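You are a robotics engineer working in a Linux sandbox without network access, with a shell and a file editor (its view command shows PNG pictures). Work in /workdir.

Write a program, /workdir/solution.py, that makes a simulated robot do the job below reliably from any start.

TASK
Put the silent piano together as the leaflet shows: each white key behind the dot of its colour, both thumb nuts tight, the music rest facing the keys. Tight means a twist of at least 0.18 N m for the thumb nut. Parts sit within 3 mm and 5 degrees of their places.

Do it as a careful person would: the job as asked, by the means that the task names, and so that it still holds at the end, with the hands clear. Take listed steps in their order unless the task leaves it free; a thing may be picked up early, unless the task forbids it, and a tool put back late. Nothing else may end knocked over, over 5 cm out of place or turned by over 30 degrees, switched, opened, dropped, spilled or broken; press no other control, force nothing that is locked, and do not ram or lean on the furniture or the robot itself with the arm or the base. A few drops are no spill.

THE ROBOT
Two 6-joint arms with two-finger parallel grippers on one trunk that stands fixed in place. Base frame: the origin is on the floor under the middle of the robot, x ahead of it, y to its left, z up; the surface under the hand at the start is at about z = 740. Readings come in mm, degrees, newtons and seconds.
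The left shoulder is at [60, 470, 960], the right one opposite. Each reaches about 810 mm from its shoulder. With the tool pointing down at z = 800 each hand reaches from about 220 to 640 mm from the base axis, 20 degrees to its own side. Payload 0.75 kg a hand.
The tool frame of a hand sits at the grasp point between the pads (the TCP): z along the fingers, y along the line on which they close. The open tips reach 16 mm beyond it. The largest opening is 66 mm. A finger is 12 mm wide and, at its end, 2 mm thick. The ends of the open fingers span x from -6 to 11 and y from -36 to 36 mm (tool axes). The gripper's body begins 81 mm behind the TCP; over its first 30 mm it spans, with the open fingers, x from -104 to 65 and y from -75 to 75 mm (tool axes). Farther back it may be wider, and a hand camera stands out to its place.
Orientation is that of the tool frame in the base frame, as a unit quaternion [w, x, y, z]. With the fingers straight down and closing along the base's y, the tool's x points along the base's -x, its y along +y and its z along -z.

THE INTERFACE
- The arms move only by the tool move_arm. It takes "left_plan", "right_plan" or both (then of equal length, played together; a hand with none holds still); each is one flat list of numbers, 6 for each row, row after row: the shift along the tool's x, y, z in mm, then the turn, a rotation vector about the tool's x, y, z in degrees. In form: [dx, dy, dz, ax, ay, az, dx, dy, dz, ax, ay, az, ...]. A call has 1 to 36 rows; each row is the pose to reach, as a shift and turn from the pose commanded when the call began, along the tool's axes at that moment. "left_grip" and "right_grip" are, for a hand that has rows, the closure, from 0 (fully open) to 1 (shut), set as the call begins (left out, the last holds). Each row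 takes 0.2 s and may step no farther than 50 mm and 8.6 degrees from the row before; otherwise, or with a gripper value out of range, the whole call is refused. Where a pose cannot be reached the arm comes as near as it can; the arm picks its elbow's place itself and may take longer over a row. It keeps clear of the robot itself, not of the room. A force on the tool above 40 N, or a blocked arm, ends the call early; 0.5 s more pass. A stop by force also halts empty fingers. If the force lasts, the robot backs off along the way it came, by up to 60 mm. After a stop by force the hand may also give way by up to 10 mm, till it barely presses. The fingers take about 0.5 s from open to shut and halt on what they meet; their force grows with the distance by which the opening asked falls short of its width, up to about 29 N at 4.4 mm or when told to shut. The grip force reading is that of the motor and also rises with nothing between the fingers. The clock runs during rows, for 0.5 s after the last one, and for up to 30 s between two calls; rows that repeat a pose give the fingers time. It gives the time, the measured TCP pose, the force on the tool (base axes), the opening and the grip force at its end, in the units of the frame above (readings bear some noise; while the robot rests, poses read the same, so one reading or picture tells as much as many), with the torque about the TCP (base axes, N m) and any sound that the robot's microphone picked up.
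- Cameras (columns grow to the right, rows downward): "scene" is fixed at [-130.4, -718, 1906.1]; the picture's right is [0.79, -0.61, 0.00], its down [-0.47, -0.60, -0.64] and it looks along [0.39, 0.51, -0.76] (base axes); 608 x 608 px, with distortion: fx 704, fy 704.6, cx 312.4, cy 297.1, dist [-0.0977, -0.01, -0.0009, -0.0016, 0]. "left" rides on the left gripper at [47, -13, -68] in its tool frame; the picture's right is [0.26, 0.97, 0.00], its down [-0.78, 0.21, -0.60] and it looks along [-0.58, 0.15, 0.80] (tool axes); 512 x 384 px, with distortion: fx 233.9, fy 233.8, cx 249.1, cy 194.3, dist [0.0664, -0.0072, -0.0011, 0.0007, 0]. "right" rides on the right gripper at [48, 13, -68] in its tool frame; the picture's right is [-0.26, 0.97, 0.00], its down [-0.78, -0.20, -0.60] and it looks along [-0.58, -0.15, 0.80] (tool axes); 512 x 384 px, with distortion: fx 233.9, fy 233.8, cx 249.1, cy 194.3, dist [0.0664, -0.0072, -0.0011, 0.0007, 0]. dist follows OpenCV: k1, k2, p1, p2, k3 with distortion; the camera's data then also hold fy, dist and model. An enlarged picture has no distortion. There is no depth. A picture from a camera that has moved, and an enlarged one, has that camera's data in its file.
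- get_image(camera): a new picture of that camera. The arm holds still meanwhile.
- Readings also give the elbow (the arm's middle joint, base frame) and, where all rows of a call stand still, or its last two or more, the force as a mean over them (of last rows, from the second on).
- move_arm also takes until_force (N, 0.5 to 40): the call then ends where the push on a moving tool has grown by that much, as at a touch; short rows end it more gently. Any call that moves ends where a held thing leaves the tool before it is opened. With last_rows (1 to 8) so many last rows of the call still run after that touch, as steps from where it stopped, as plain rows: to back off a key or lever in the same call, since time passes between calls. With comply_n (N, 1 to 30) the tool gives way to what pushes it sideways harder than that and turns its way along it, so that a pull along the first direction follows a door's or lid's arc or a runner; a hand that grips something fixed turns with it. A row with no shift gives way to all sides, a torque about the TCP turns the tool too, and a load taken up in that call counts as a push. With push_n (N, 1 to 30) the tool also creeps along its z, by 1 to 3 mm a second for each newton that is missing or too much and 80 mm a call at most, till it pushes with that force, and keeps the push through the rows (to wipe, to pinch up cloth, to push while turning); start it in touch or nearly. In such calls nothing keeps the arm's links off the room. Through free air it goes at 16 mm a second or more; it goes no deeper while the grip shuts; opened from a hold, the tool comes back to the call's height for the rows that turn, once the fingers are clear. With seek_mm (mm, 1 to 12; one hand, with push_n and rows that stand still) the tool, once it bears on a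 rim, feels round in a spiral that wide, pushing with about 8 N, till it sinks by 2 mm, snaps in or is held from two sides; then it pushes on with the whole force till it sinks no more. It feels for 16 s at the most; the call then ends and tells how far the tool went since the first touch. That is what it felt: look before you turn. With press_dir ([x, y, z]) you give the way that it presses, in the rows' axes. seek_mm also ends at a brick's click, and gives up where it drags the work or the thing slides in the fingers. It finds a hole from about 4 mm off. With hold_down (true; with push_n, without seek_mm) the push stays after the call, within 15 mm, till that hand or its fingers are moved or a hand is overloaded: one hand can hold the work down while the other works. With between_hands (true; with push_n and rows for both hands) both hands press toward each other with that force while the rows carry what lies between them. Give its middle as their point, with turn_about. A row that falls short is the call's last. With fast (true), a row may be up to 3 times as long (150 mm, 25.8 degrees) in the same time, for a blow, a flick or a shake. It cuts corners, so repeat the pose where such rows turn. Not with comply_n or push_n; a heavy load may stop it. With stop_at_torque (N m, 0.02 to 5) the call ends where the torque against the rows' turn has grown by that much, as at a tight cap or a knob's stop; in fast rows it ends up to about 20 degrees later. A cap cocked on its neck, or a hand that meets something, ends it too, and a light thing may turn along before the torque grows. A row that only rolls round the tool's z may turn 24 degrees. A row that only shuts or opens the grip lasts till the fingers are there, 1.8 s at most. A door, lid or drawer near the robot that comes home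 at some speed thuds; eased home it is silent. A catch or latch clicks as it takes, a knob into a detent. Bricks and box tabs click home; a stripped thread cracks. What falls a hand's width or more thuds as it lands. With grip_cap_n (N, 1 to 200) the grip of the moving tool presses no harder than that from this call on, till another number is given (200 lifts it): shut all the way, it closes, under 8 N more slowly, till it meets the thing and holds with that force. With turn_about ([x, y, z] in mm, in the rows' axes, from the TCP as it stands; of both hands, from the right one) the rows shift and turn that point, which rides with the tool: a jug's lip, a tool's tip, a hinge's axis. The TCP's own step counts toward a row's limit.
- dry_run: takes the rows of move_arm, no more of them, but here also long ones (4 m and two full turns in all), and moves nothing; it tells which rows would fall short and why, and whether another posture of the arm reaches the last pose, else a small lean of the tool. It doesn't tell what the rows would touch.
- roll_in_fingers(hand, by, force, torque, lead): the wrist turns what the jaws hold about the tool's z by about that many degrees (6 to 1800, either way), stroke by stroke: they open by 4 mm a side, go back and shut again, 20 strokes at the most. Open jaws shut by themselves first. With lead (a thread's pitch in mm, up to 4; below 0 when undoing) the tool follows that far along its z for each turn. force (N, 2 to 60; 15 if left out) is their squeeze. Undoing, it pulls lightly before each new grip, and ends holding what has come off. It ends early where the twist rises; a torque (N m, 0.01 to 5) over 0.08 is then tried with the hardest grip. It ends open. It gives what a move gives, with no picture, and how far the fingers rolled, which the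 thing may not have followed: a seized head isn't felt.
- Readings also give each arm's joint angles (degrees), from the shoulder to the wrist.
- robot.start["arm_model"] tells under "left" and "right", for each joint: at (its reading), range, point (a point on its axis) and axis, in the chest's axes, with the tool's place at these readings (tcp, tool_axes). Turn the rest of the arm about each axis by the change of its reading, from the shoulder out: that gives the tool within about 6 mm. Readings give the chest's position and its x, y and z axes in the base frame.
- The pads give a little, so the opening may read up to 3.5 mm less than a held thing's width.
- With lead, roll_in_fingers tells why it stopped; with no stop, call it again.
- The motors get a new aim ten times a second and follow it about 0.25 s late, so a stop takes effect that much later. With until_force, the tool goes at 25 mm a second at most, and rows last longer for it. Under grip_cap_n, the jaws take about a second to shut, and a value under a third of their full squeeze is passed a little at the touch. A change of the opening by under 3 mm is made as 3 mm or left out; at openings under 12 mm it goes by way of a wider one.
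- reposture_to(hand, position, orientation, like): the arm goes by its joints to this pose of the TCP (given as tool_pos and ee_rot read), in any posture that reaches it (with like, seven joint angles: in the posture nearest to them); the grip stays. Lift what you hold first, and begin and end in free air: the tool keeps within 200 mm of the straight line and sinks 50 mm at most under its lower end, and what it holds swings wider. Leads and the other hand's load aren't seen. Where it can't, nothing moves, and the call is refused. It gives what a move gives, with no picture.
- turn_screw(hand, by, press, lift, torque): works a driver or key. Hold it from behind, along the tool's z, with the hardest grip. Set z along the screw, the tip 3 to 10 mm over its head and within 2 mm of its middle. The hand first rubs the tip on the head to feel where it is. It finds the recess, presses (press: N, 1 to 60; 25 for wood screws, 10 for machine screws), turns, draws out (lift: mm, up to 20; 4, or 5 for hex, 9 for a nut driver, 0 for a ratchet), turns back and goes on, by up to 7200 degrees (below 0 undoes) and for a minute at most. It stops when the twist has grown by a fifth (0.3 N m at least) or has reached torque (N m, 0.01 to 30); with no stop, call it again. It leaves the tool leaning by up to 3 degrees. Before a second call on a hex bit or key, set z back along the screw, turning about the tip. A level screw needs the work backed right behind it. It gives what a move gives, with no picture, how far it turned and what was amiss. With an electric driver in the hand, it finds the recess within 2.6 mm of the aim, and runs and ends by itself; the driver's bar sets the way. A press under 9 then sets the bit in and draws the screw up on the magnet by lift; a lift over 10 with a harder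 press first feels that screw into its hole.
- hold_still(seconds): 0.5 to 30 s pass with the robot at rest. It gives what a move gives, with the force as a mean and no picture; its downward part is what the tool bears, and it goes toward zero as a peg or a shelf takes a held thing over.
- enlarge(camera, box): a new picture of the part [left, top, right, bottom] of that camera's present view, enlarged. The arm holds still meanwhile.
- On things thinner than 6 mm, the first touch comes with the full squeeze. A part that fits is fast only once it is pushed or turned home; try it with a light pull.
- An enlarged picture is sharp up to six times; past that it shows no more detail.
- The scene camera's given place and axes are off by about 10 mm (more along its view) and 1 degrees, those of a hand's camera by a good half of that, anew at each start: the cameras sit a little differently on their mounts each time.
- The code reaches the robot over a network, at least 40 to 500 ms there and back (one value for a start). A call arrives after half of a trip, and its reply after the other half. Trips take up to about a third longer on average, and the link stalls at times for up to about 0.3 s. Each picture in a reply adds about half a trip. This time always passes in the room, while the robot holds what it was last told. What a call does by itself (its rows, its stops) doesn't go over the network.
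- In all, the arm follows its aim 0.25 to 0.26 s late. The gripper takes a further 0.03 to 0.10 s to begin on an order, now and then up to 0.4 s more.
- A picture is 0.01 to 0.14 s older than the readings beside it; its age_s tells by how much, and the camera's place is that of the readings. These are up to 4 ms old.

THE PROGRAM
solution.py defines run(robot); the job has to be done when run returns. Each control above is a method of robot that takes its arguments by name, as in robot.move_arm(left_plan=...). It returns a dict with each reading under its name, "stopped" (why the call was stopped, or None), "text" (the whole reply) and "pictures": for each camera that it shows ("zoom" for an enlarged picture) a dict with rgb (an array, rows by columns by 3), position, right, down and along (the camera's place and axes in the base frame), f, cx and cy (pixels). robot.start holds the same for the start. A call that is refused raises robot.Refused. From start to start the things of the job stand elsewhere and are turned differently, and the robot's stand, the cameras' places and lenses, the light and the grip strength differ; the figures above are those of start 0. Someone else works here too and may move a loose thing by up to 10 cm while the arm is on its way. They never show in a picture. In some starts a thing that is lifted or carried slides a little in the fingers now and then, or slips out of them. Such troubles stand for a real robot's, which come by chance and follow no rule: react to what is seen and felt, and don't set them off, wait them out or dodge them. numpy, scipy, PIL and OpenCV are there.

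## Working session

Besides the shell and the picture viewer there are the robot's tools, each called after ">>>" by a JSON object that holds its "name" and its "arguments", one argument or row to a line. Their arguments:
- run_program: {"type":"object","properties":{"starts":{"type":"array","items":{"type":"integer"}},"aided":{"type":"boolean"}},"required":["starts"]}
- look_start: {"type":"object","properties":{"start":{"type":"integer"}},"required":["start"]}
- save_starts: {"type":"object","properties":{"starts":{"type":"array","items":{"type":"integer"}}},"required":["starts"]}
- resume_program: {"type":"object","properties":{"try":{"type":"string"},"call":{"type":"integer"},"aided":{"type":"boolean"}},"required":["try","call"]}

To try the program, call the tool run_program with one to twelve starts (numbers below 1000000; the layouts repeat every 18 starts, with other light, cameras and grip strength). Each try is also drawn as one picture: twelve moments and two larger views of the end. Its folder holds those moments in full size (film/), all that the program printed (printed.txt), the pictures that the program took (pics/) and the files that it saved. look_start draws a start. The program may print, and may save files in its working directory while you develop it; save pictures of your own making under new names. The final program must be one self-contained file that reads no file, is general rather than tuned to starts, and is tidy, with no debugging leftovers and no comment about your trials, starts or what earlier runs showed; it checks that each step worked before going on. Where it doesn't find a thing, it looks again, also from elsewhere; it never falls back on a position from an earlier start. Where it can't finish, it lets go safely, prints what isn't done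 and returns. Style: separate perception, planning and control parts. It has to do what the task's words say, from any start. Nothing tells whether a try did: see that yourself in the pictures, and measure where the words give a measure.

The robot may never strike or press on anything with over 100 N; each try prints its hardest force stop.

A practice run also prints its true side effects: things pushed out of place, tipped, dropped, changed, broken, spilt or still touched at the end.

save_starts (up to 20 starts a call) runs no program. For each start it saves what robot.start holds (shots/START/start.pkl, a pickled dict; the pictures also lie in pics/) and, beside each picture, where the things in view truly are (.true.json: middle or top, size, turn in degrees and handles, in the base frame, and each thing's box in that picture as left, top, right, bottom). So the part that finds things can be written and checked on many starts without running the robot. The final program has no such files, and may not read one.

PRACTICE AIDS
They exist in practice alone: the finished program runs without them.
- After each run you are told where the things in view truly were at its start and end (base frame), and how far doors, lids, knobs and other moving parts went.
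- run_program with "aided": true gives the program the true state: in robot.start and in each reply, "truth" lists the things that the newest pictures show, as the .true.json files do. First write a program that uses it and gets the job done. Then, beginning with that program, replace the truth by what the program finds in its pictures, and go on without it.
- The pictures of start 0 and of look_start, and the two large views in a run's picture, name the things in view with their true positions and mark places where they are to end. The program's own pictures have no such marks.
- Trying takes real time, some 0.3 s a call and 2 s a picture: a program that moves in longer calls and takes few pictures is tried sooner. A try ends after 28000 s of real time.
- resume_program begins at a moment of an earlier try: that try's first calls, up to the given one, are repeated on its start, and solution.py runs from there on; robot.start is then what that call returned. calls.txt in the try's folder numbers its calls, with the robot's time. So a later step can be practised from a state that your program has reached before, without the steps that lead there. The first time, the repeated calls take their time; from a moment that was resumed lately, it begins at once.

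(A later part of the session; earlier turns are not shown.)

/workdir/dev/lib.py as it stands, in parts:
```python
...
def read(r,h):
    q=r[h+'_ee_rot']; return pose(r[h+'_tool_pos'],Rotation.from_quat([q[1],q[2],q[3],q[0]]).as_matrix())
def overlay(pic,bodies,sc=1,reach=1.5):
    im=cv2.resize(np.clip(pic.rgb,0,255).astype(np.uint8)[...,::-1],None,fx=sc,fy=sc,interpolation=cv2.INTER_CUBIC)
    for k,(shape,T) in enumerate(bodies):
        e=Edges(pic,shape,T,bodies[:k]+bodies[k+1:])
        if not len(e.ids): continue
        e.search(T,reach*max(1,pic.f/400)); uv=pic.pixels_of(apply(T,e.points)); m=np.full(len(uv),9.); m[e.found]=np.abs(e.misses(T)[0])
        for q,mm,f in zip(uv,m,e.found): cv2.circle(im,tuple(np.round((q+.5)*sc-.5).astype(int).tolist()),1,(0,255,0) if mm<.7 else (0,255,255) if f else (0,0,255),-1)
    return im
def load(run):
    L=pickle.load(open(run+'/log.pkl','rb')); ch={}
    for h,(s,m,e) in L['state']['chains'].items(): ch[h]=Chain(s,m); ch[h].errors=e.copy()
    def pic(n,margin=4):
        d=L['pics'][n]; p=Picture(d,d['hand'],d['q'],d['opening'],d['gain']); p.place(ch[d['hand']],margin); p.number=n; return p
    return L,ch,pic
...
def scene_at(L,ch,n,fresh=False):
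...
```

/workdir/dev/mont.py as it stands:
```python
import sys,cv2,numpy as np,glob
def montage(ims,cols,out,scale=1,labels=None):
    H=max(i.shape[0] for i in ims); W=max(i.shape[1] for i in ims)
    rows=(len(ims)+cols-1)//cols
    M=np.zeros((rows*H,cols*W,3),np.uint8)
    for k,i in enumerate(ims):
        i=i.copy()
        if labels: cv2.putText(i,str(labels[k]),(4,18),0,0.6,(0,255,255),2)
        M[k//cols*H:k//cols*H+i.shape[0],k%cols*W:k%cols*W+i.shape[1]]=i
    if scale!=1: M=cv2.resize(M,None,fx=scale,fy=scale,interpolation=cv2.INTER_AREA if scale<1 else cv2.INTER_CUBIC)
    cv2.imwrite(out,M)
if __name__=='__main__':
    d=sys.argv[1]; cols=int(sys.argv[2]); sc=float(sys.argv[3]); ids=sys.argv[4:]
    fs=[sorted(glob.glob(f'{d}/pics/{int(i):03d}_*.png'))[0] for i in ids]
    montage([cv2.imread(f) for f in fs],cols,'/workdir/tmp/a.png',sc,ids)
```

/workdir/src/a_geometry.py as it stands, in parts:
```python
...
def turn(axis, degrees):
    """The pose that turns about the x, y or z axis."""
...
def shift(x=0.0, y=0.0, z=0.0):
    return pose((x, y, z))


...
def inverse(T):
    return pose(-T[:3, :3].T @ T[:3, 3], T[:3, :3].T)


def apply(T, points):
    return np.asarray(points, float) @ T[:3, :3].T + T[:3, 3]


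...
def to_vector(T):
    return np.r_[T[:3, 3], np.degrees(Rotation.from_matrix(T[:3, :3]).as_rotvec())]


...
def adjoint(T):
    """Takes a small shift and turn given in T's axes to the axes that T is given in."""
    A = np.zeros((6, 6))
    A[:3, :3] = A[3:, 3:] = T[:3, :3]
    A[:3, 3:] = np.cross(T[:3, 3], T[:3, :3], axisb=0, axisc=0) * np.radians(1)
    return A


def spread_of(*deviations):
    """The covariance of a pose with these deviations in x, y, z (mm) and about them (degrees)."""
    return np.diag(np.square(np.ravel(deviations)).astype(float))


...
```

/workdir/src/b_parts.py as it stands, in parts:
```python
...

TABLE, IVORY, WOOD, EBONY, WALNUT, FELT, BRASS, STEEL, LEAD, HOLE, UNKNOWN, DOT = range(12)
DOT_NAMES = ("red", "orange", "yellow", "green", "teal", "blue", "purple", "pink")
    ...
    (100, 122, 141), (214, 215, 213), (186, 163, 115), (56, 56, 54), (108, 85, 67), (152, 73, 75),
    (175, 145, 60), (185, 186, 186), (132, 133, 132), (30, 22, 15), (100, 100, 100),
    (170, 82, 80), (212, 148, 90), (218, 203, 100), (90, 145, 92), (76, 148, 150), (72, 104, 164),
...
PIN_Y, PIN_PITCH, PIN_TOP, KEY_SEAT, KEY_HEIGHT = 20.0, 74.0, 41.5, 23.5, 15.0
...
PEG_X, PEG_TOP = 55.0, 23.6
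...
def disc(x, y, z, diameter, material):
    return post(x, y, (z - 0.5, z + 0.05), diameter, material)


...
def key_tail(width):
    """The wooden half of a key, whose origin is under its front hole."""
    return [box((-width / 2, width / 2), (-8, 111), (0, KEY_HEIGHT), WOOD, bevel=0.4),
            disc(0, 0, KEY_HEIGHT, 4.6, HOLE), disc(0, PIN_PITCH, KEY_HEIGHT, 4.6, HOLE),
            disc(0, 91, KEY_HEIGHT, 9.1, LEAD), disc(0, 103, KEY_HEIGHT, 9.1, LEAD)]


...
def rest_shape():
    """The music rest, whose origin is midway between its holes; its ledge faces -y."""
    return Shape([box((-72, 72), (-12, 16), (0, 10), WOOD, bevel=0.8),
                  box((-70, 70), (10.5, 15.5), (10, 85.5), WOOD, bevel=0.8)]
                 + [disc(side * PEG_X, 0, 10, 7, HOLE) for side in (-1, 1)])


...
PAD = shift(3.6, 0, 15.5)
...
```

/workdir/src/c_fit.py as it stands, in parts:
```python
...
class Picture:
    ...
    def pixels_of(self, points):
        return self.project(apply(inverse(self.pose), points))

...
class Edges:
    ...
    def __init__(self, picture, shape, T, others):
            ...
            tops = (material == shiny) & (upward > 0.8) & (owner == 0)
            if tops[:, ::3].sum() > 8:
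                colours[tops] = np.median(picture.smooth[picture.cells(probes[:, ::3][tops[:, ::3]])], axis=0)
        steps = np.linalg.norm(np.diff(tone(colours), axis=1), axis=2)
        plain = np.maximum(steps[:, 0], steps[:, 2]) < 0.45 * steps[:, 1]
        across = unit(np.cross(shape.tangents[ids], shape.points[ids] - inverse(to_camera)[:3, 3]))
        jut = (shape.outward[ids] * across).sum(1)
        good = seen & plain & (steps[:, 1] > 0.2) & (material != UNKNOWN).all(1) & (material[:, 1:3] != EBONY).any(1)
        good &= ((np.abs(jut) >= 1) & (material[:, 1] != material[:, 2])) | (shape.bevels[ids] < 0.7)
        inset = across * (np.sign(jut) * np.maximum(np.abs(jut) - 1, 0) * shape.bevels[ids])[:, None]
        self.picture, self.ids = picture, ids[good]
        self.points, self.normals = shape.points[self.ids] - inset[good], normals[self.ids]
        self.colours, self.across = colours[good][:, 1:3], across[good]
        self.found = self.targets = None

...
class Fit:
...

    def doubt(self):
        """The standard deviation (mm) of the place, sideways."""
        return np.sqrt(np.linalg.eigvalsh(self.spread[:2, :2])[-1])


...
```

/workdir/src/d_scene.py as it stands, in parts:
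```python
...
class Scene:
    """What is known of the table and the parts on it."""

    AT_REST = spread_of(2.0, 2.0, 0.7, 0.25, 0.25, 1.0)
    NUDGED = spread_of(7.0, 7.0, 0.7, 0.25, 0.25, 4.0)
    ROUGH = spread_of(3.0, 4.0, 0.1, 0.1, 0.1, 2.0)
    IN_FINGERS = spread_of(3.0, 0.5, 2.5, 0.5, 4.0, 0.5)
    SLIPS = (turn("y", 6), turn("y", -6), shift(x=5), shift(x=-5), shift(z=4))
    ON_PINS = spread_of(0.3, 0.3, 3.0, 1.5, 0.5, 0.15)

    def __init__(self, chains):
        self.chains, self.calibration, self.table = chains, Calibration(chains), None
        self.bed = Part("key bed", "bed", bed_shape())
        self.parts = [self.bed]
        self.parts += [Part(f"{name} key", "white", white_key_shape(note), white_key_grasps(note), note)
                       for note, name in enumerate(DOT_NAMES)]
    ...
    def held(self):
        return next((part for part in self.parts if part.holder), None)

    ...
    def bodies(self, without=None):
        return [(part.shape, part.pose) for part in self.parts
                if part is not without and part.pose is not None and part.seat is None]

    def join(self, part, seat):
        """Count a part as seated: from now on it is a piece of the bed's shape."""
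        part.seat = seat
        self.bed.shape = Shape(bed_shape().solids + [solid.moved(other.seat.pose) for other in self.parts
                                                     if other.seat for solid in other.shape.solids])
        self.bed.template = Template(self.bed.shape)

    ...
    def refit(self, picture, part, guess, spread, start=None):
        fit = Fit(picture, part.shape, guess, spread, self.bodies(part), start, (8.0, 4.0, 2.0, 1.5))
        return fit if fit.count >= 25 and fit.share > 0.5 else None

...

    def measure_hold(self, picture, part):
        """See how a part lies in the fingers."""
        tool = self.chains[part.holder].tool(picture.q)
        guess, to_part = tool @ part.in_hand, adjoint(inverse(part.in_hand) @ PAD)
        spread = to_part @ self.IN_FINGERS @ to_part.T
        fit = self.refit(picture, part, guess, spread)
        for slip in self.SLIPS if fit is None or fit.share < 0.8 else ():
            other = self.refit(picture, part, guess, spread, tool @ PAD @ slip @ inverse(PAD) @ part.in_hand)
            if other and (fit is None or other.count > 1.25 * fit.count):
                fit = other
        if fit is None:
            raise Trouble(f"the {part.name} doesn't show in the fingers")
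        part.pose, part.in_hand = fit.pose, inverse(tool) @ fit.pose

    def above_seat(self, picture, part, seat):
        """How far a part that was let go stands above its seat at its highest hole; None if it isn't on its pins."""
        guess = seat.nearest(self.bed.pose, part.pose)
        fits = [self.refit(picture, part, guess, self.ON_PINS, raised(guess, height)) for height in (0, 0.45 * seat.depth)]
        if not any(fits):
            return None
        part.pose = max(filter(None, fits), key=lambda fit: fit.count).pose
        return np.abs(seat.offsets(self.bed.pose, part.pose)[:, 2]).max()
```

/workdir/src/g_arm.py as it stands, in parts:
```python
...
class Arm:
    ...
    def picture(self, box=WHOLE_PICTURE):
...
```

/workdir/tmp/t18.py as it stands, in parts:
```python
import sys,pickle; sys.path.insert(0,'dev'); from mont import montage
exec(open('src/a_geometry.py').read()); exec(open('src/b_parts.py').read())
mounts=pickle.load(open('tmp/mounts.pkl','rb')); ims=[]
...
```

View /workdir/tmp/v.png

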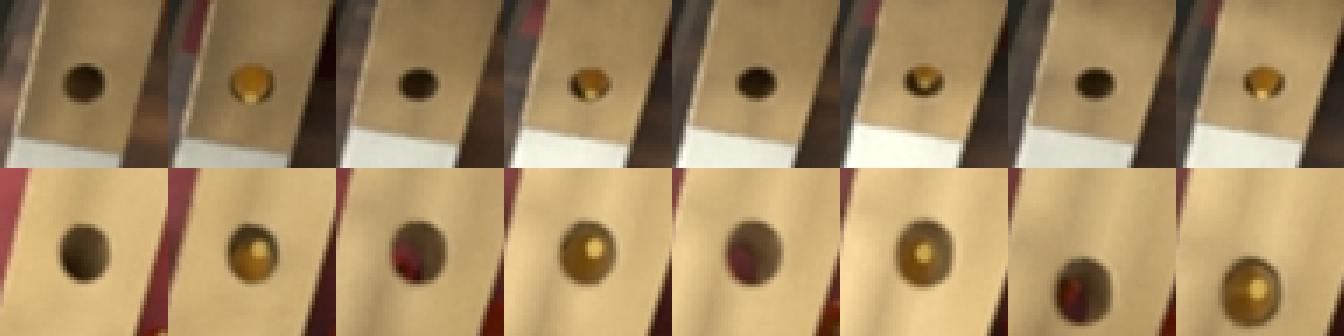

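```bash
cd /workdir && python3 - <<'EOF'
import re
def sub(f,a,b,n=1):
    s=open(f).read(); assert s.count(a)>=1,(f,a); open(f,'w').write(s.replace(a,b) if n==0 else s.replace(a,b,n))
f='src/b_parts.py'
sub(f,"LEAD, HOLE, UNKNOWN, DOT = range(12)","LEAD, HOLE, BORE, UNKNOWN, DOT = range(13)")
sub(f,"(30, 22, 15), (100, 100, 100),","(30, 22, 15), (105, 82, 48), (100, 100, 100),")
sub(f,"disc(0, 0, KEY_HEIGHT, 4.6, HOLE), disc(0, PIN_PITCH, KEY_HEIGHT, 4.6, HOLE)","disc(0, 0, KEY_HEIGHT, 4.6, BORE), disc(0, PIN_PITCH, KEY_HEIGHT, 4.6, BORE)")
sub(f,"disc(side * PEG_X, 0, 10, 7, HOLE)","disc(side * PEG_X, 0, 10, 7, BORE)")
f='src/d_scene.py'
s=open(f).read()
a=s.index("    def measure_hold"); b=s.index("    def above_seat")
s=s[:a]+'''    def measure_hold(self, picture, part):
        """See how a part lies in the fingers; it counts as lying as before unless the picture shows otherwise."""
        tool = self.chains[part.holder].tool(picture.q)
        guess, to_part = tool @ part.in_hand, adjoint(inverse(part.in_hand) @ PAD)
        spread = to_part @ self.IN_FINGERS @ to_part.T
        fit = self.refit(picture, part, guess, spread / 12)
        for slip in self.SLIPS:
            if fit is None or fit.share < 0.88:
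                other = self.refit(picture, part, guess, spread, tool @ PAD @ slip @ inverse(PAD) @ part.in_hand)
                if other and other.merit() > (1.1 * fit.merit() + 4 if fit else 30):
                    fit = other
        part.pose = guess if fit is None else fit.pose
        part.in_hand = inverse(tool) @ part.pose

'''+s[b:]
s=s.replace("IN_FINGERS = spread_of(3.0, 0.5, 2.5, 0.5, 4.0, 0.5)","IN_FINGERS = spread_of(3.0, 1.0, 2.5, 1.0, 4.0, 1.0)")
s=s.replace('SLIPS = (turn("y", 6), turn("y", -6), shift(x=5), shift(x=-5), shift(z=4))','SLIPS = (shift(), turn("y", 6), turn("y", -6), shift(x=5), shift(x=-5), shift(z=4), turn("y", 14), turn("y", -14))')
open(f,'w').write(s)
sub('src/c_fit.py','''    def doubt(self):
        """The standard deviation (mm) of the place, sideways."""''','''    def merit(self):
        return self.count * self.share

    def doubt(self):
        """The standard deviation (mm) of the place, sideways."""''')
EOF
cat > tmp/w2.py <<'EOF'
exec(open('/workdir/dev/lib.py').read())
F=[]; _r=Scene.refit
def rf(s,*a):
    r=_r(s,*a); F.append('-' if r is None else '%d/%.2f'%(r.count,r.share)); return r
Scene.refit=rf
for run in sys.argv[1:]:
    L,ch,pic=load('runs/'+run); last=None
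    for n,d in enumerate(L['pics']):
        if d['f']>300: continue
        sc=scene_at(L,ch,n); P=sc.held()
        if not P or P.holder!=d['hand']: last=None; continue
        if last is not None: P.in_hand=last
        b=P.in_hand; F.clear(); t=time.time(); sc.measure_hold(pic(n),P); last=P.in_hand
        print(run,n,P.name[:9],to_vector(inverse(b)@last).round(1),' '.join(F),'%.1fs'%(time.time()-t))
EOF
python3 tmp/w2.py 013_start0 013_start3 013_start9 012_start0 012_start9
```

```text
013_start0 3 teal key [-0.1  0.2 -0.3  0.1 -0.   0. ] 146/1.00 0.1s
013_start0 4 teal key [-0.   0.  -0.1  0.2 -0.  -0. ] 153/1.00 0.1s
013_start0 5 teal key [ 0. -0. -0.  0. -0. -0.] 150/1.00 0.1s
013_start0 6 teal key [ 0.  -0.   0.2  0.1 -0.   0. ] 121/0.98 0.1s
013_start0 11 orange ke [-0.1  0.1  0.4 -0.5 -0.  -0.2] 192/0.87 215/0.81 190/0.83 191/0.85 - 206/0.83 208/0.81 186/0.93 - 0.5s
013_start0 12 orange ke [ 0.1 -0.4 -0.6  0.7 -0.2  0.1] 182/0.83 208/0.90 0.1s
013_start0 13 orange ke [-0. -0. -0.  0. -0.  0.] 219/0.95 0.1s
013_start0 14 orange ke [-0.  -0.   0.4  0.3 -0.3 -0.1] 179/0.85 192/0.91 0.1s
013_start0 17 yellow ke [ 0.1  1.4 -0.1  0.2 -0.   0.1] 166/0.93 0.1s
013_start0 18 yellow ke [ 0.   0.1  0.   0.  -0.  -0. ] 166/0.88 188/0.85 187/0.84 188/0.87 189/0.83 188/0.83 188/0.83 - 129/0.51 0.6s
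013_start0 19 yellow ke [ 0.   0.  -0.   0.1 -0.  -0. ] 169/0.88 0.1s
013_start0 20 yellow ke [-0.5  2.2  2.8 -0.2 -0.2 -0.1] 164/0.85 178/0.84 178/0.84 165/0.78 187/0.84 186/0.86 177/0.83 - 122/0.51 0.7s
013_start0 21 yellow ke [-0.1  0.4 -0.5  1.5  0.  -0.3] 181/0.88 0.1s
013_start0 22 yellow ke [-0.  -0.1 -0.1  0.5 -0.   0.1] 174/0.87 184/0.88 183/0.85 182/0.87 - 179/0.87 186/0.88 - - 0.6s
013_start0 23 yellow ke [ 0.   0.   0.   0.2 -0.   0.1] 170/0.85 180/0.87 184/0.86 182/0.87 - - 182/0.87 - - 0.6s
013_start0 24 yellow ke [ 0.   0.2 -0.   0.1 -0.  -0. ] 173/0.89 0.1s
013_start0 25 yellow ke [-0.  -0.1 -0.5  0.9 -0.   0. ] 176/0.87 183/0.88 185/0.88 182/0.87 183/0.87 - 183/0.88 122/0.51 - 0.6s
013_start0 26 yellow ke [ 0.   0.1  0.   0.1 -0.   0. ] 182/0.88 184/0.88 172/0.82 187/0.88 186/0.85 182/0.84 188/0.88 - - 0.7s
013_start0 27 yellow ke [ 0.1  0.1 -0.3  0.4 -0.   0.1] 184/0.79 189/0.82 183/0.83 192/0.79 190/0.77 - 192/0.79 179/0.60 - 0.6s
013_start3 5 key rail [-0.   0.6  0.2 -0.1  0.1 -0.3] 148/0.97 0.1s
013_start3 8 key rail [ 0.1  0.5  0.6 -0.   0.2 -0.1] 142/0.95 0.1s
013_start3 9 key rail [ 0.3 -0.   0.   0.   0.1  0. ] 35/0.58 34/0.51 - - - - - - - 0.5s
013_start3 10 key rail [ 0. -0.  0.  0. -0.  0.] - - - - - - - - - 0.5s
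013_start3 11 key rail [ 0.1 -0.  -0.   0.  -0.   0. ] 31/0.58 30/0.51 31/0.58 30/0.51 - 31/0.58 - - - 0.5s
013_start3 12 key rail [ 0.  0. -0.  0.  0. -0.] - - - - - - - - - 0.4s
013_start9 6 key rail [ 0.   0.1  0.1 -0.   0.1  0.1] 189/0.99 0.1s
013_start9 7 key rail [ 0.1 -0.  -0.   0.   0.1 -0.1] 77/0.93 0.1s
013_start9 8 key rail [ 0.   0.  -0.1 -0.  -0.  -0. ] 82/0.92 0.1s
013_start9 9 key rail [ 0.   0.1 -0.2  0.   0.5 -0.1] 72/0.68 70/0.68 72/0.70 70/0.68 70/0.68 70/0.68 71/0.70 - 70/0.68 0.6s
013_start9 12 thumb nut [-0.1 -0.2  0.3 -0.1  0.1  0. ] 36/1.00 0.0s
013_start9 13 thumb nut [ 0.5  0.7 -0.4 -0.   0.   0. ] 39/0.81 39/0.81 39/0.81 39/0.81 39/0.81 39/0.81 39/0.81 39/0.81 39/0.81 0.2s
013_start9 14 thumb nut [ 0.  -0.  -0.1  0.1 -0.1  0. ] 41/0.85 41/0.85 41/0.85 41/0.85 - 41/0.85 41/0.85 41/0.85 41/0.85 0.2s
013_start9 27 thumb nut [-0.1 -0.2  0.3 -0.1  0.   0. ] 49/1.00 0.0s
013_start9 28 thumb nut [ 0.   0.  -0.  -0.1  0.   0. ] 49/1.00 0.0s
013_start9 29 thumb nut [-0.  0.  0. -0. -0. -0.] 43/1.00 0.0s
013_start9 46 music res [-0.1  0.1  0.3  0.2  0.  -0.1] 39/0.91 0.0s
013_start9 47 music res [-0.1 -0.1  0.1 -0.   0.1  0. ] 27/0.84 27/0.84 25/0.89 27/0.84 28/0.93 27/0.84 27/0.84 27/0.87 27/0.84 0.4s
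013_start9 48 music res [-0.  0.  0. -0. -0.  0.] - - - - - - - - - 0.4s
013_start9 49 music res [ 0.1 -0.1  0.1 -0.1 -0.   0. ] 32/0.91 0.0s
013_start9 50 music res [ 0.  0.  0. -0. -0.  0.] - - - - - - - - - 0.4s
013_start9 51 music res [ 0.  -0.   0.1 -0.  -0.   0. ] 29/0.85 28/0.85 26/0.87 27/0.84 29/0.91 26/0.81 27/0.84 28/0.85 28/0.85 0.4s
013_start9 52 music res [ 0.  0.  0.  0. -0. -0.] - - - - - - - - - 0.4s
012_start0 3 teal key [-0.1  0.8  0.   0.2  0.  -0.1] 158/0.93 0.1s
012_start0 4 teal key [-0.2 -1.6 -0.1 -0.4 -0.   0.3] 181/0.97 0.1s
012_start0 5 teal key [-0.  -0.   0.3  0.2 -0.  -0. ] 180/0.97 0.1s
012_start0 6 teal key [ 0.  -0.   0.1  0.2 -0.  -0.1] 169/0.99 0.1s
012_start0 9 blue key [-0.   0.3 -0.2 -0.  -0.   0.5] 187/0.96 0.1s
012_start0 10 blue key [-0.1  0.  -0.2 -0.2 -0.   0.1] 166/0.96 0.1s
012_start0 11 blue key [-0.  -0.  -0.2 -0.1 -0.   0.1] 175/0.98 0.1s
012_start0 12 blue key [ 0.1  0.3  0.3  2.1 -0.  -0.7] 159/0.94 0.1s
012_start0 13 blue key [-0.1 -0.1  0.3  0.1 -0.   0.3] 172/0.93 0.1s
012_start0 14 blue key [-0.   0.   0.1 -0.  -0.   0.1] 178/0.96 0.1s
012_start0 15 blue key [ 0.2  0.3  0.6  2.3 -0.  -0.5] 156/0.91 0.1s
012_start0 16 blue key [-0.2  0.   0.5  0.1 -0.   0.5] 166/0.92 0.1s
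012_start0 17 blue key [-0.   0.   0.2  0.  -0.   0.1] 178/0.98 0.1s
012_start0 18 blue key [-0.  -0.1 -0.2 -0.1 -0.   0.1] 126/0.98 0.1s
012_start0 21 orange ke [ 0.  -0.4  0.   0.2  0.   0. ] 167/0.93 0.1s
012_start0 22 orange ke [-0.   0.1  0.3  0.1 -0.  -0. ] 178/0.91 0.1s
012_start0 23 orange ke [-0.   0.   0.5  0.3 -0.  -0. ] 190/0.98 0.1s
012_start0 24 orange ke [ 0.   0.2  0.5  1.2 -0.  -0.1] 167/0.97 0.1s
012_start0 27 black key [ 0.2  0.8  0.2  0.3  0.1 -0. ] 81/0.71 82/0.76 81/0.71 82/0.76 - 78/0.62 81/0.71 81/0.71 81/0.71 0.4s
012_start0 28 black key [ 0.   0.1 -0.1  0.   0.   0. ] 68/0.91 0.1s
012_start0 29 black key [-0. -0. -0. -0.  0.  0.] 65/0.88 70/0.72 69/0.71 70/0.74 70/0.74 69/0.73 70/0.72 70/0.72 69/0.71 0.5s
012_start9 3 key rail [ 0.3  0.3 -0.3  0.  -0.   0.1] 119/0.92 0.0s
012_start9 4 key rail [-0.8  0.6 -7.6  0.2  5.   0.5] 39/0.58 67/1.00 0.1s
012_start9 5 key rail [ 0.1  2.   0.3 -0.2 -0.2  1.4] - 63/0.94 0.1s
012_start9 6 key rail [-0.5  0.9 -2.9 -0.   2.   0.6] 51/0.76 62/0.93 0.1s
012_start9 7 key rail [ 0.   0.2  0.1 -0.  -0.1  0.1] 59/0.88 0.1s
012_start9 8 key rail [-1.9  0.1 -8.9  0.4  5.9 -0. ] - 57/0.86 57/0.86 57/0.86 35/0.53 39/0.59 57/0.86 53/0.80 57/0.86 0.4s
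012_start9 9 key rail [ 0.6  1.2  1.6 -0.2 -1.1  0.9] 37/0.54 52/0.80 53/0.82 53/0.82 53/0.82 - 50/0.77 52/0.80 50/0.77 0.4s
012_start9 10 key rail [-0.3  0.9 -1.1 -0.1  0.8  0.7] 48/0.74 54/0.83 54/0.83 54/0.83 - - 53/0.83 54/0.83 53/0.83 0.4s
012_start9 11 key rail [-0.   0.  -0.7  0.   0.4 -0. ] 53/0.82 52/0.81 53/0.83 53/0.83 52/0.81 - 55/0.86 53/0.83 55/0.86 0.4s
012_start9 12 key rail [-0.9 -0.9 -7.2  0.4  4.8 -0.6] - 56/0.88 55/0.86 56/0.88 40/0.62 - 60/0.94 57/0.89 56/0.88 0.4s
012_start9 13 key rail [ 0.3  1.3  3.2 -0.4 -2.   0.9] 35/0.54 56/0.88 56/0.88 56/0.88 - - 58/0.91 56/0.88 - 0.4s
012_start9 14 key rail [ 0.2  0.3  1.  -0.2 -0.5  0.3] 54/0.86 58/0.92 58/0.92 58/0.92 52/0.83 - 60/0.95 0.3s
012_start9 15 key rail [-0.  -0.1 -0.3  0.   0.2 -0. ] 55/0.86 54/0.84 56/0.88 56/0.88 - - 57/0.89 56/0.88 57/0.89 0.4s
012_start9 16 key rail [-1.  -0.7 -5.7  0.3  3.8 -0.5] - 59/0.94 0.1s
012_start9 17 key rail [ 0.2  1.4  3.1 -0.4 -1.9  1. ] 38/0.60 56/0.88 57/0.89 57/0.89 - 32/0.51 58/0.91 55/0.86 34/0.54 0.4s
012_start9 18 key rail [ 0.3  0.   0.2 -0.  -0.1  0. ] 55/0.87 58/0.92 55/0.87 56/0.89 52/0.83 - 53/0.84 55/0.87 57/0.90 0.4s
012_start9 19 key rail [-0.   0.2  0.3 -0.1 -0.3  0.1] 51/0.80 55/0.86 55/0.86 55/0.86 - - 55/0.86 55/0.86 55/0.86 0.4s
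```

```bash
cd /workdir && cat > tmp/w3.py <<'EOF'
exec(open('/workdir/dev/lib.py').read())
ims=[]
for a in sys.argv[1:]:
    run,n=a.split(':'); n=int(n); L,ch,pic=load('runs/'+run); sc=scene_at(L,ch,n); p=pic(n); P=sc.held(); sc.measure_hold(p,P)
    x=int(p.pixels_of(apply(P.pose,[0,20,15]))[0]); x=np.clip(x-70,0,512-140)
    im=overlay(p,[(P.shape,P.pose)]+sc.bodies(P),2.6); ims.append(im[:,int(x*2.6):int(x*2.6)+364])
cv2.imwrite('tmp/v.png',np.hstack(ims)); print('ok')
EOF
python3 tmp/w3.py 013_start0:11 013_start0:17 013_start0:18 013_start0:20
```

```text
ok
```

View /workdir/tmp/v.png

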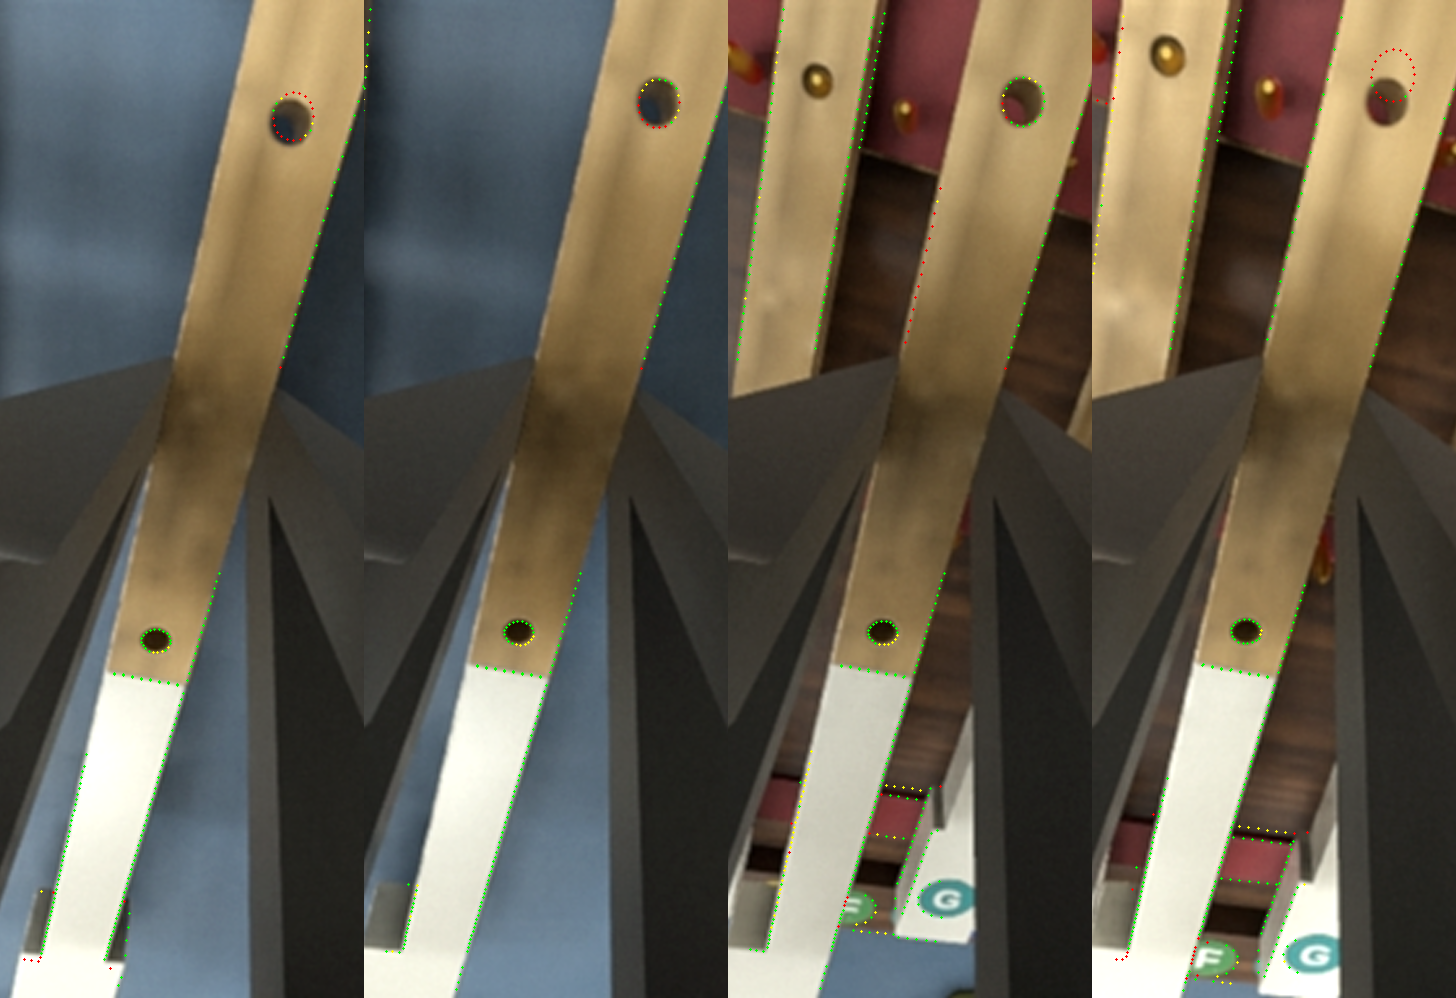

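```bash
cd /workdir && python3 tmp/reg.py '01[23]' | cut -c1-200; python3 - <<'EOF'
def sub(f,a,b,n=1):
    s=open(f).read(); assert s.count(a)>=1,(f,a); open(f,'w').write(s.replace(a,b) if n==0 else s.replace(a,b,n))
sub('src/c_fit.py',"""        good &= ((np.abs(jut) >= 1) & (material[:, 1] != material[:, 2])) | (shape.bevels[ids] < 0.7)
""","""        crease, sharp = material[:, 1] == material[:, 2], shape.bevels[ids] < 0.7
        good &= np.where(crease, sharp & (scale[ids] < 1.5), sharp | (np.abs(jut) >= 1))
""")
EOF
echo; python3 tmp/reg.py '01[23]' | cut -c1-200; python3 tmp/w2.py 013_start0 012_start0 | cut -c1-150
```

```text
('bed', '') 90 mean [244.36   0.81   0.29] worst [('013_start7', 30, 0, 0.0), ('013_start9', 43, 71, 0.24), ('013_start9', 24, 304, 0.6)]
('black', 'held') 3 mean [73.33  0.73  0.46] worst [('012_start0', 29, 69, 0.71), ('012_start0', 28, 69, 0.73), ('012_start0', 27, 82, 0.76)]
('black', 'lying') 1 mean [101.     0.99   0.22] worst [('012_start0', 26, 101, 0.99)]
('nut', 'held') 17 mean [44.47  0.95  1.54] worst [('013_start9', 13, 39, 0.81), ('013_start9', 14, 41, 0.85), ('013_start7', 10, 43, 0.91)]
('nut', 'lying') 7 mean [56.43  0.87  0.42] worst [('012_start7', 10, 52, 0.76), ('012_start7', 8, 52, 0.78), ('012_start7', 11, 52, 0.78)]
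('rail', 'held') 35 mean [57.69  0.7   1.06] worst [('013_start3', 10, 18, 0.36), ('012_start9', 19, 27, 0.43), ('013_start3', 9, 32, 0.44)]
('rail', 'lying') 13 mean [215.54   0.9    0.39] worst [('013_start9', 4, 0, 0.0), ('012_start3', 3, 270, 0.91), ('013_start3', 2, 100, 0.94)]
('rest', 'held') 7 mean [26.86  0.85  0.95] worst [('013_start9', 50, 19, 0.79), ('013_start9', 48, 21, 0.81), ('013_start9', 47, 27, 0.82)]
('rest', 'lying') 1 mean [115.     0.95   0.31] worst [('013_start9', 45, 115, 0.95)]
('white', 'held') 37 mean [175.32   0.92   0.3 ] worst [('013_start0', 20, 174, 0.78), ('013_start0', 24, 186, 0.79), ('013_start0', 27, 191, 0.79)]
('white', 'lying') 7 mean [262.14   0.99   0.14] worst [('013_start0', 8, 239, 0.98), ('012_start0', 8, 190, 0.98), ('012_start0', 20, 281, 0.99)]

('bed', '') 90 mean [220.03   0.81   0.3 ] worst [('013_start7', 30, 0, 0.0), ('013_start9', 43, 71, 0.24), ('012_start7', 5, 112, 0.44)]
('black', 'held') 3 mean [56.33  0.85  0.53] worst [('012_start0', 27, 65, 0.71), ('012_start0', 29, 51, 0.91), ('012_start0', 28, 53, 0.93)]
('black', 'lying') 1 mean [101.     0.99   0.22] worst [('012_start0', 26, 101, 0.99)]
('nut', 'held') 17 mean [35.94  1.    1.59] worst [('013_start7', 30, 33, 0.92), ('012_start7', 9, 38, 1.0), ('012_start7', 12, 36, 1.0)]
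('nut', 'lying') 7 mean [51.86  1.    0.45] worst [('012_start7', 8, 52, 1.0), ('012_start7', 10, 52, 1.0), ('012_start7', 11, 52, 1.0)]
('rail', 'held') 35 mean [57.69  0.7   1.06] worst [('013_start3', 10, 18, 0.36), ('012_start9', 19, 27, 0.43), ('013_start3', 9, 32, 0.44)]
('rail', 'lying') 13 mean [215.54   0.9    0.39] worst [('013_start9', 4, 0, 0.0), ('012_start3', 3, 270, 0.91), ('013_start3', 2, 100, 0.94)]
('rest', 'held') 7 mean [26.86  0.85  0.95] worst [('013_start9', 50, 19, 0.79), ('013_start9', 48, 21, 0.81), ('013_start9', 47, 27, 0.82)]
('rest', 'lying') 1 mean [115.     0.95   0.31] worst [('013_start9', 45, 115, 0.95)]
('white', 'held') 37 mean [141.59   0.93   0.34] worst [('013_start0', 24, 169, 0.77), ('013_start0', 27, 174, 0.79), ('013_start0', 12, 159, 0.8)]
('white', 'lying') 7 mean [253.14   0.99   0.14] worst [('013_start0', 8, 223, 0.97), ('012_start0', 8, 180, 0.98), ('012_start0', 20, 271, 0.99)]
013_start0 3 teal key [-0.1  0.2 -0.3  0.2 -0.   0.1] 144/1.00 0.0s
013_start0 4 teal key [-0.   0.  -0.1  0.2 -0.  -0. ] 140/1.00 0.0s
013_start0 5 teal key [-0.  -0.   0.  -0.1 -0.  -0. ] 137/1.00 0.1s
013_start0 6 teal key [ 0.  -0.1  0.2 -0.   0.   0. ] 104/0.98 0.1s
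013_start0 11 orange ke [-0.1  0.1  0.2 -0.2 -0.  -0.1] 161/0.87 158/0.83 160/0.89 157/0.87 - 154/0.79 181/0.79 - - 0.4s
013_start0 12 orange ke [ 0.  -0.2 -0.2 -0.1  0.  -0. ] 154/0.93 0.1s
013_start0 13 orange ke [ 0.  -0.1 -0.2  0.2 -0.   0. ] 161/0.96 0.1s
013_start0 14 orange ke [-0.  -0.   0.1  0.  -0.  -0.1] 119/0.92 0.1s
013_start0 17 yellow ke [ 0.1  1.4 -0.1  0.1 -0.   0.1] 147/0.92 0.0s
013_start0 18 yellow ke [ 0.   0.1  0.1 -0.1 -0.  -0. ] 144/0.92 0.0s
013_start0 19 yellow ke [-0.   0.  -0.   0.2 -0.  -0. ] 149/0.97 0.1s
013_start0 20 yellow ke [-0.  0.  0.  0. -0. -0.] 146/0.96 0.1s
013_start0 21 yellow ke [-0.1  0.2 -0.8  1.8  0.  -0.2] 138/0.97 0.1s
013_start0 22 yellow ke [-0.1  0.   0.1  0.  -0.   0. ] 151/0.96 0.0s
013_start0 23 yellow ke [ 0.   0.   0.1  0.1 -0.   0.1] 153/0.97 0.1s
013_start0 24 yellow ke [ 0.1 -0.  -0.2  0.4  0.   0. ] 119/0.98 0.1s
013_start0 25 yellow ke [-0.1  0.1 -0.   0.  -0.  -0.1] 152/0.94 0.1s
013_start0 26 yellow ke [ 0.  0.  0.  0. -0.  0.] 153/0.95 0.1s
013_start0 27 yellow ke [ 0.1  0.  -0.4  0.5  0.   0.1] 123/0.99 0.1s
012_start0 3 teal key [-0.1  0.8  0.1  0.2  0.  -0.1] 146/0.92 0.0s
012_start0 4 teal key [-0.1 -1.6 -0.4 -0.5 -0.   0.3] 143/0.97 0.0s
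012_start0 5 teal key [ 0.  -0.   0.1  0.1 -0.  -0. ] 144/0.97 0.1s
012_start0 6 teal key [ 0.1 -0.1 -0.   0.2 -0.  -0.1] 133/0.99 0.1s
012_start0 9 blue key [0.1 0.3 0.2 0.2 0.  0.5] 154/0.97 0.0s
012_start0 10 blue key [-0.   0.   0.1  0.   0.   0. ] 128/0.98 0.1s
012_start0 11 blue key [-0.  -0.   0.1  0.  -0.   0. ] 125/0.98 0.1s
012_start0 12 blue key [ 0.1  0.3  0.2  2.1 -0.  -0.7] 119/0.94 0.1s
012_start0 13 blue key [-0.1 -0.   0.4  0.1 -0.   0.3] 130/0.95 0.0s
012_start0 14 blue key [ 0.   0.   0.2  0.1 -0.   0.1] 128/0.96 0.0s
012_start0 15 blue key [ 0.1  0.3  0.3  2.2 -0.  -0.5] 120/0.94 0.0s
012_start0 16 blue key [-0.1  0.   0.5  0.1 -0.   0.5] 125/0.91 0.0s
012_start0 17 blue key [-0.   0.   0.2  0.1 -0.   0.1] 129/0.99 0.0s
012_start0 18 blue key [-0.  -0.1 -0.  -0.1 -0.   0.1] 89/0.98 0.1s
012_start0 21 orange ke [ 0.  -0.4  0.1  0.2  0.   0. ] 146/0.92 0.0s
012_start0 22 orange ke [-0.   0.1  0.1  0.1 -0.  -0. ] 155/0.99 0.0s
012_start0 23 orange ke [ 0.   0.   0.2  0.1  0.  -0. ] 152/0.99 0.1s
012_start0 24 orange ke [ 0.1  0.2  0.1  1.   0.  -0.1] 135/0.99 0.1s
012_start0 27 black key [ 0.1  0.8 -0.1  0.1  0.   0. ] 65/0.71 65/0.71 65/0.71 65/0.71 - 62/0.62 65/0.71 65/0.71 65/0.71 0.3s
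012_start0 28 black key [ 0.   0.1 -0.1 -0.   0.   0. ] 52/0.93 0.0s
012_start0 29 black key [-0.  -0.  -0.1 -0.1  0.   0. ] 51/0.91 0.0s
```

```bash
cd /workdir && cat > tmp/w4.py <<'EOF'
import pickle,glob,numpy as np,sys
np.set_printoptions(precision=0,suppress=True)
for f in sorted(glob.glob('runs/%s*/log.pkl'%(sys.argv[1] if len(sys.argv)>1 else '0'))):
    try: L=pickle.load(open(f,'rb'))
    except Exception as e: continue
    g={}; picks=0; ev=[]
    for n,kw,r in L['calls']:
        for h in('left','right'):
            if kw.get(h+'_grip')==1.0 and r.get(h+'_grip_width',0)>2 and r[h+'_tool_pos'][2]<790 or kw.get(h+'_grip')==1.0 and 3<r.get(h+'_grip_width',0)<7: g[h]=(np.array(r[h+'_tool_pos']),r['clock']); picks+=1
            if r.get('stopped') and 'left the tool' in r['stopped'] and h+' hand' in r['stopped'] and h in g:
                d=np.array(r[h+'_tool_pos'])-g[h][0]; ev.append('pick%d side %.0f up %.0f after %.1fs'%(picks,np.linalg.norm(d[:2]),d[2],r['clock']-g[h][1]))
    if ev: print(f[5:-8],picks,ev)
EOF
python3 tmp/w4.py
```

```text
Traceback (most recent call last):
  File "/workdir/tmp/w4.py", line 7, in <module>
    for n,kw,r in L['calls']:
                  ~^^^^^^^^^
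TypeError: tuple indices must be integers or slices, not str
```

```bash
cd /workdir && sed -i "s/    g={}; picks=0; ev=\[\]/    if not isinstance(L,dict): continue\n    g={}; picks=0; ev=[]/" tmp/w4.py && python3 tmp/w4.py
```

```text
010_start3 2 ['pick2 side 1 up 15 after 1.8s']
011_start0 4 ['pick2 side 27 up 83 after 4.2s']
012_start3 1 ['pick1 side 2 up 16 after 1.7s']
013_start0 4 ['pick2 side 1 up 16 after 2.0s']
013_start3 3 ['pick1 side 109 up 18 after 3.5s', 'pick2 side 61 up 64 after 3.8s']
013_start7 16 ['pick3 side 4 up 1 after 5.3s']
013_start9 7 ['pick4 side 393 up 73 after 171.5s', 'pick4 side 396 up 71 after 272.1s']
```

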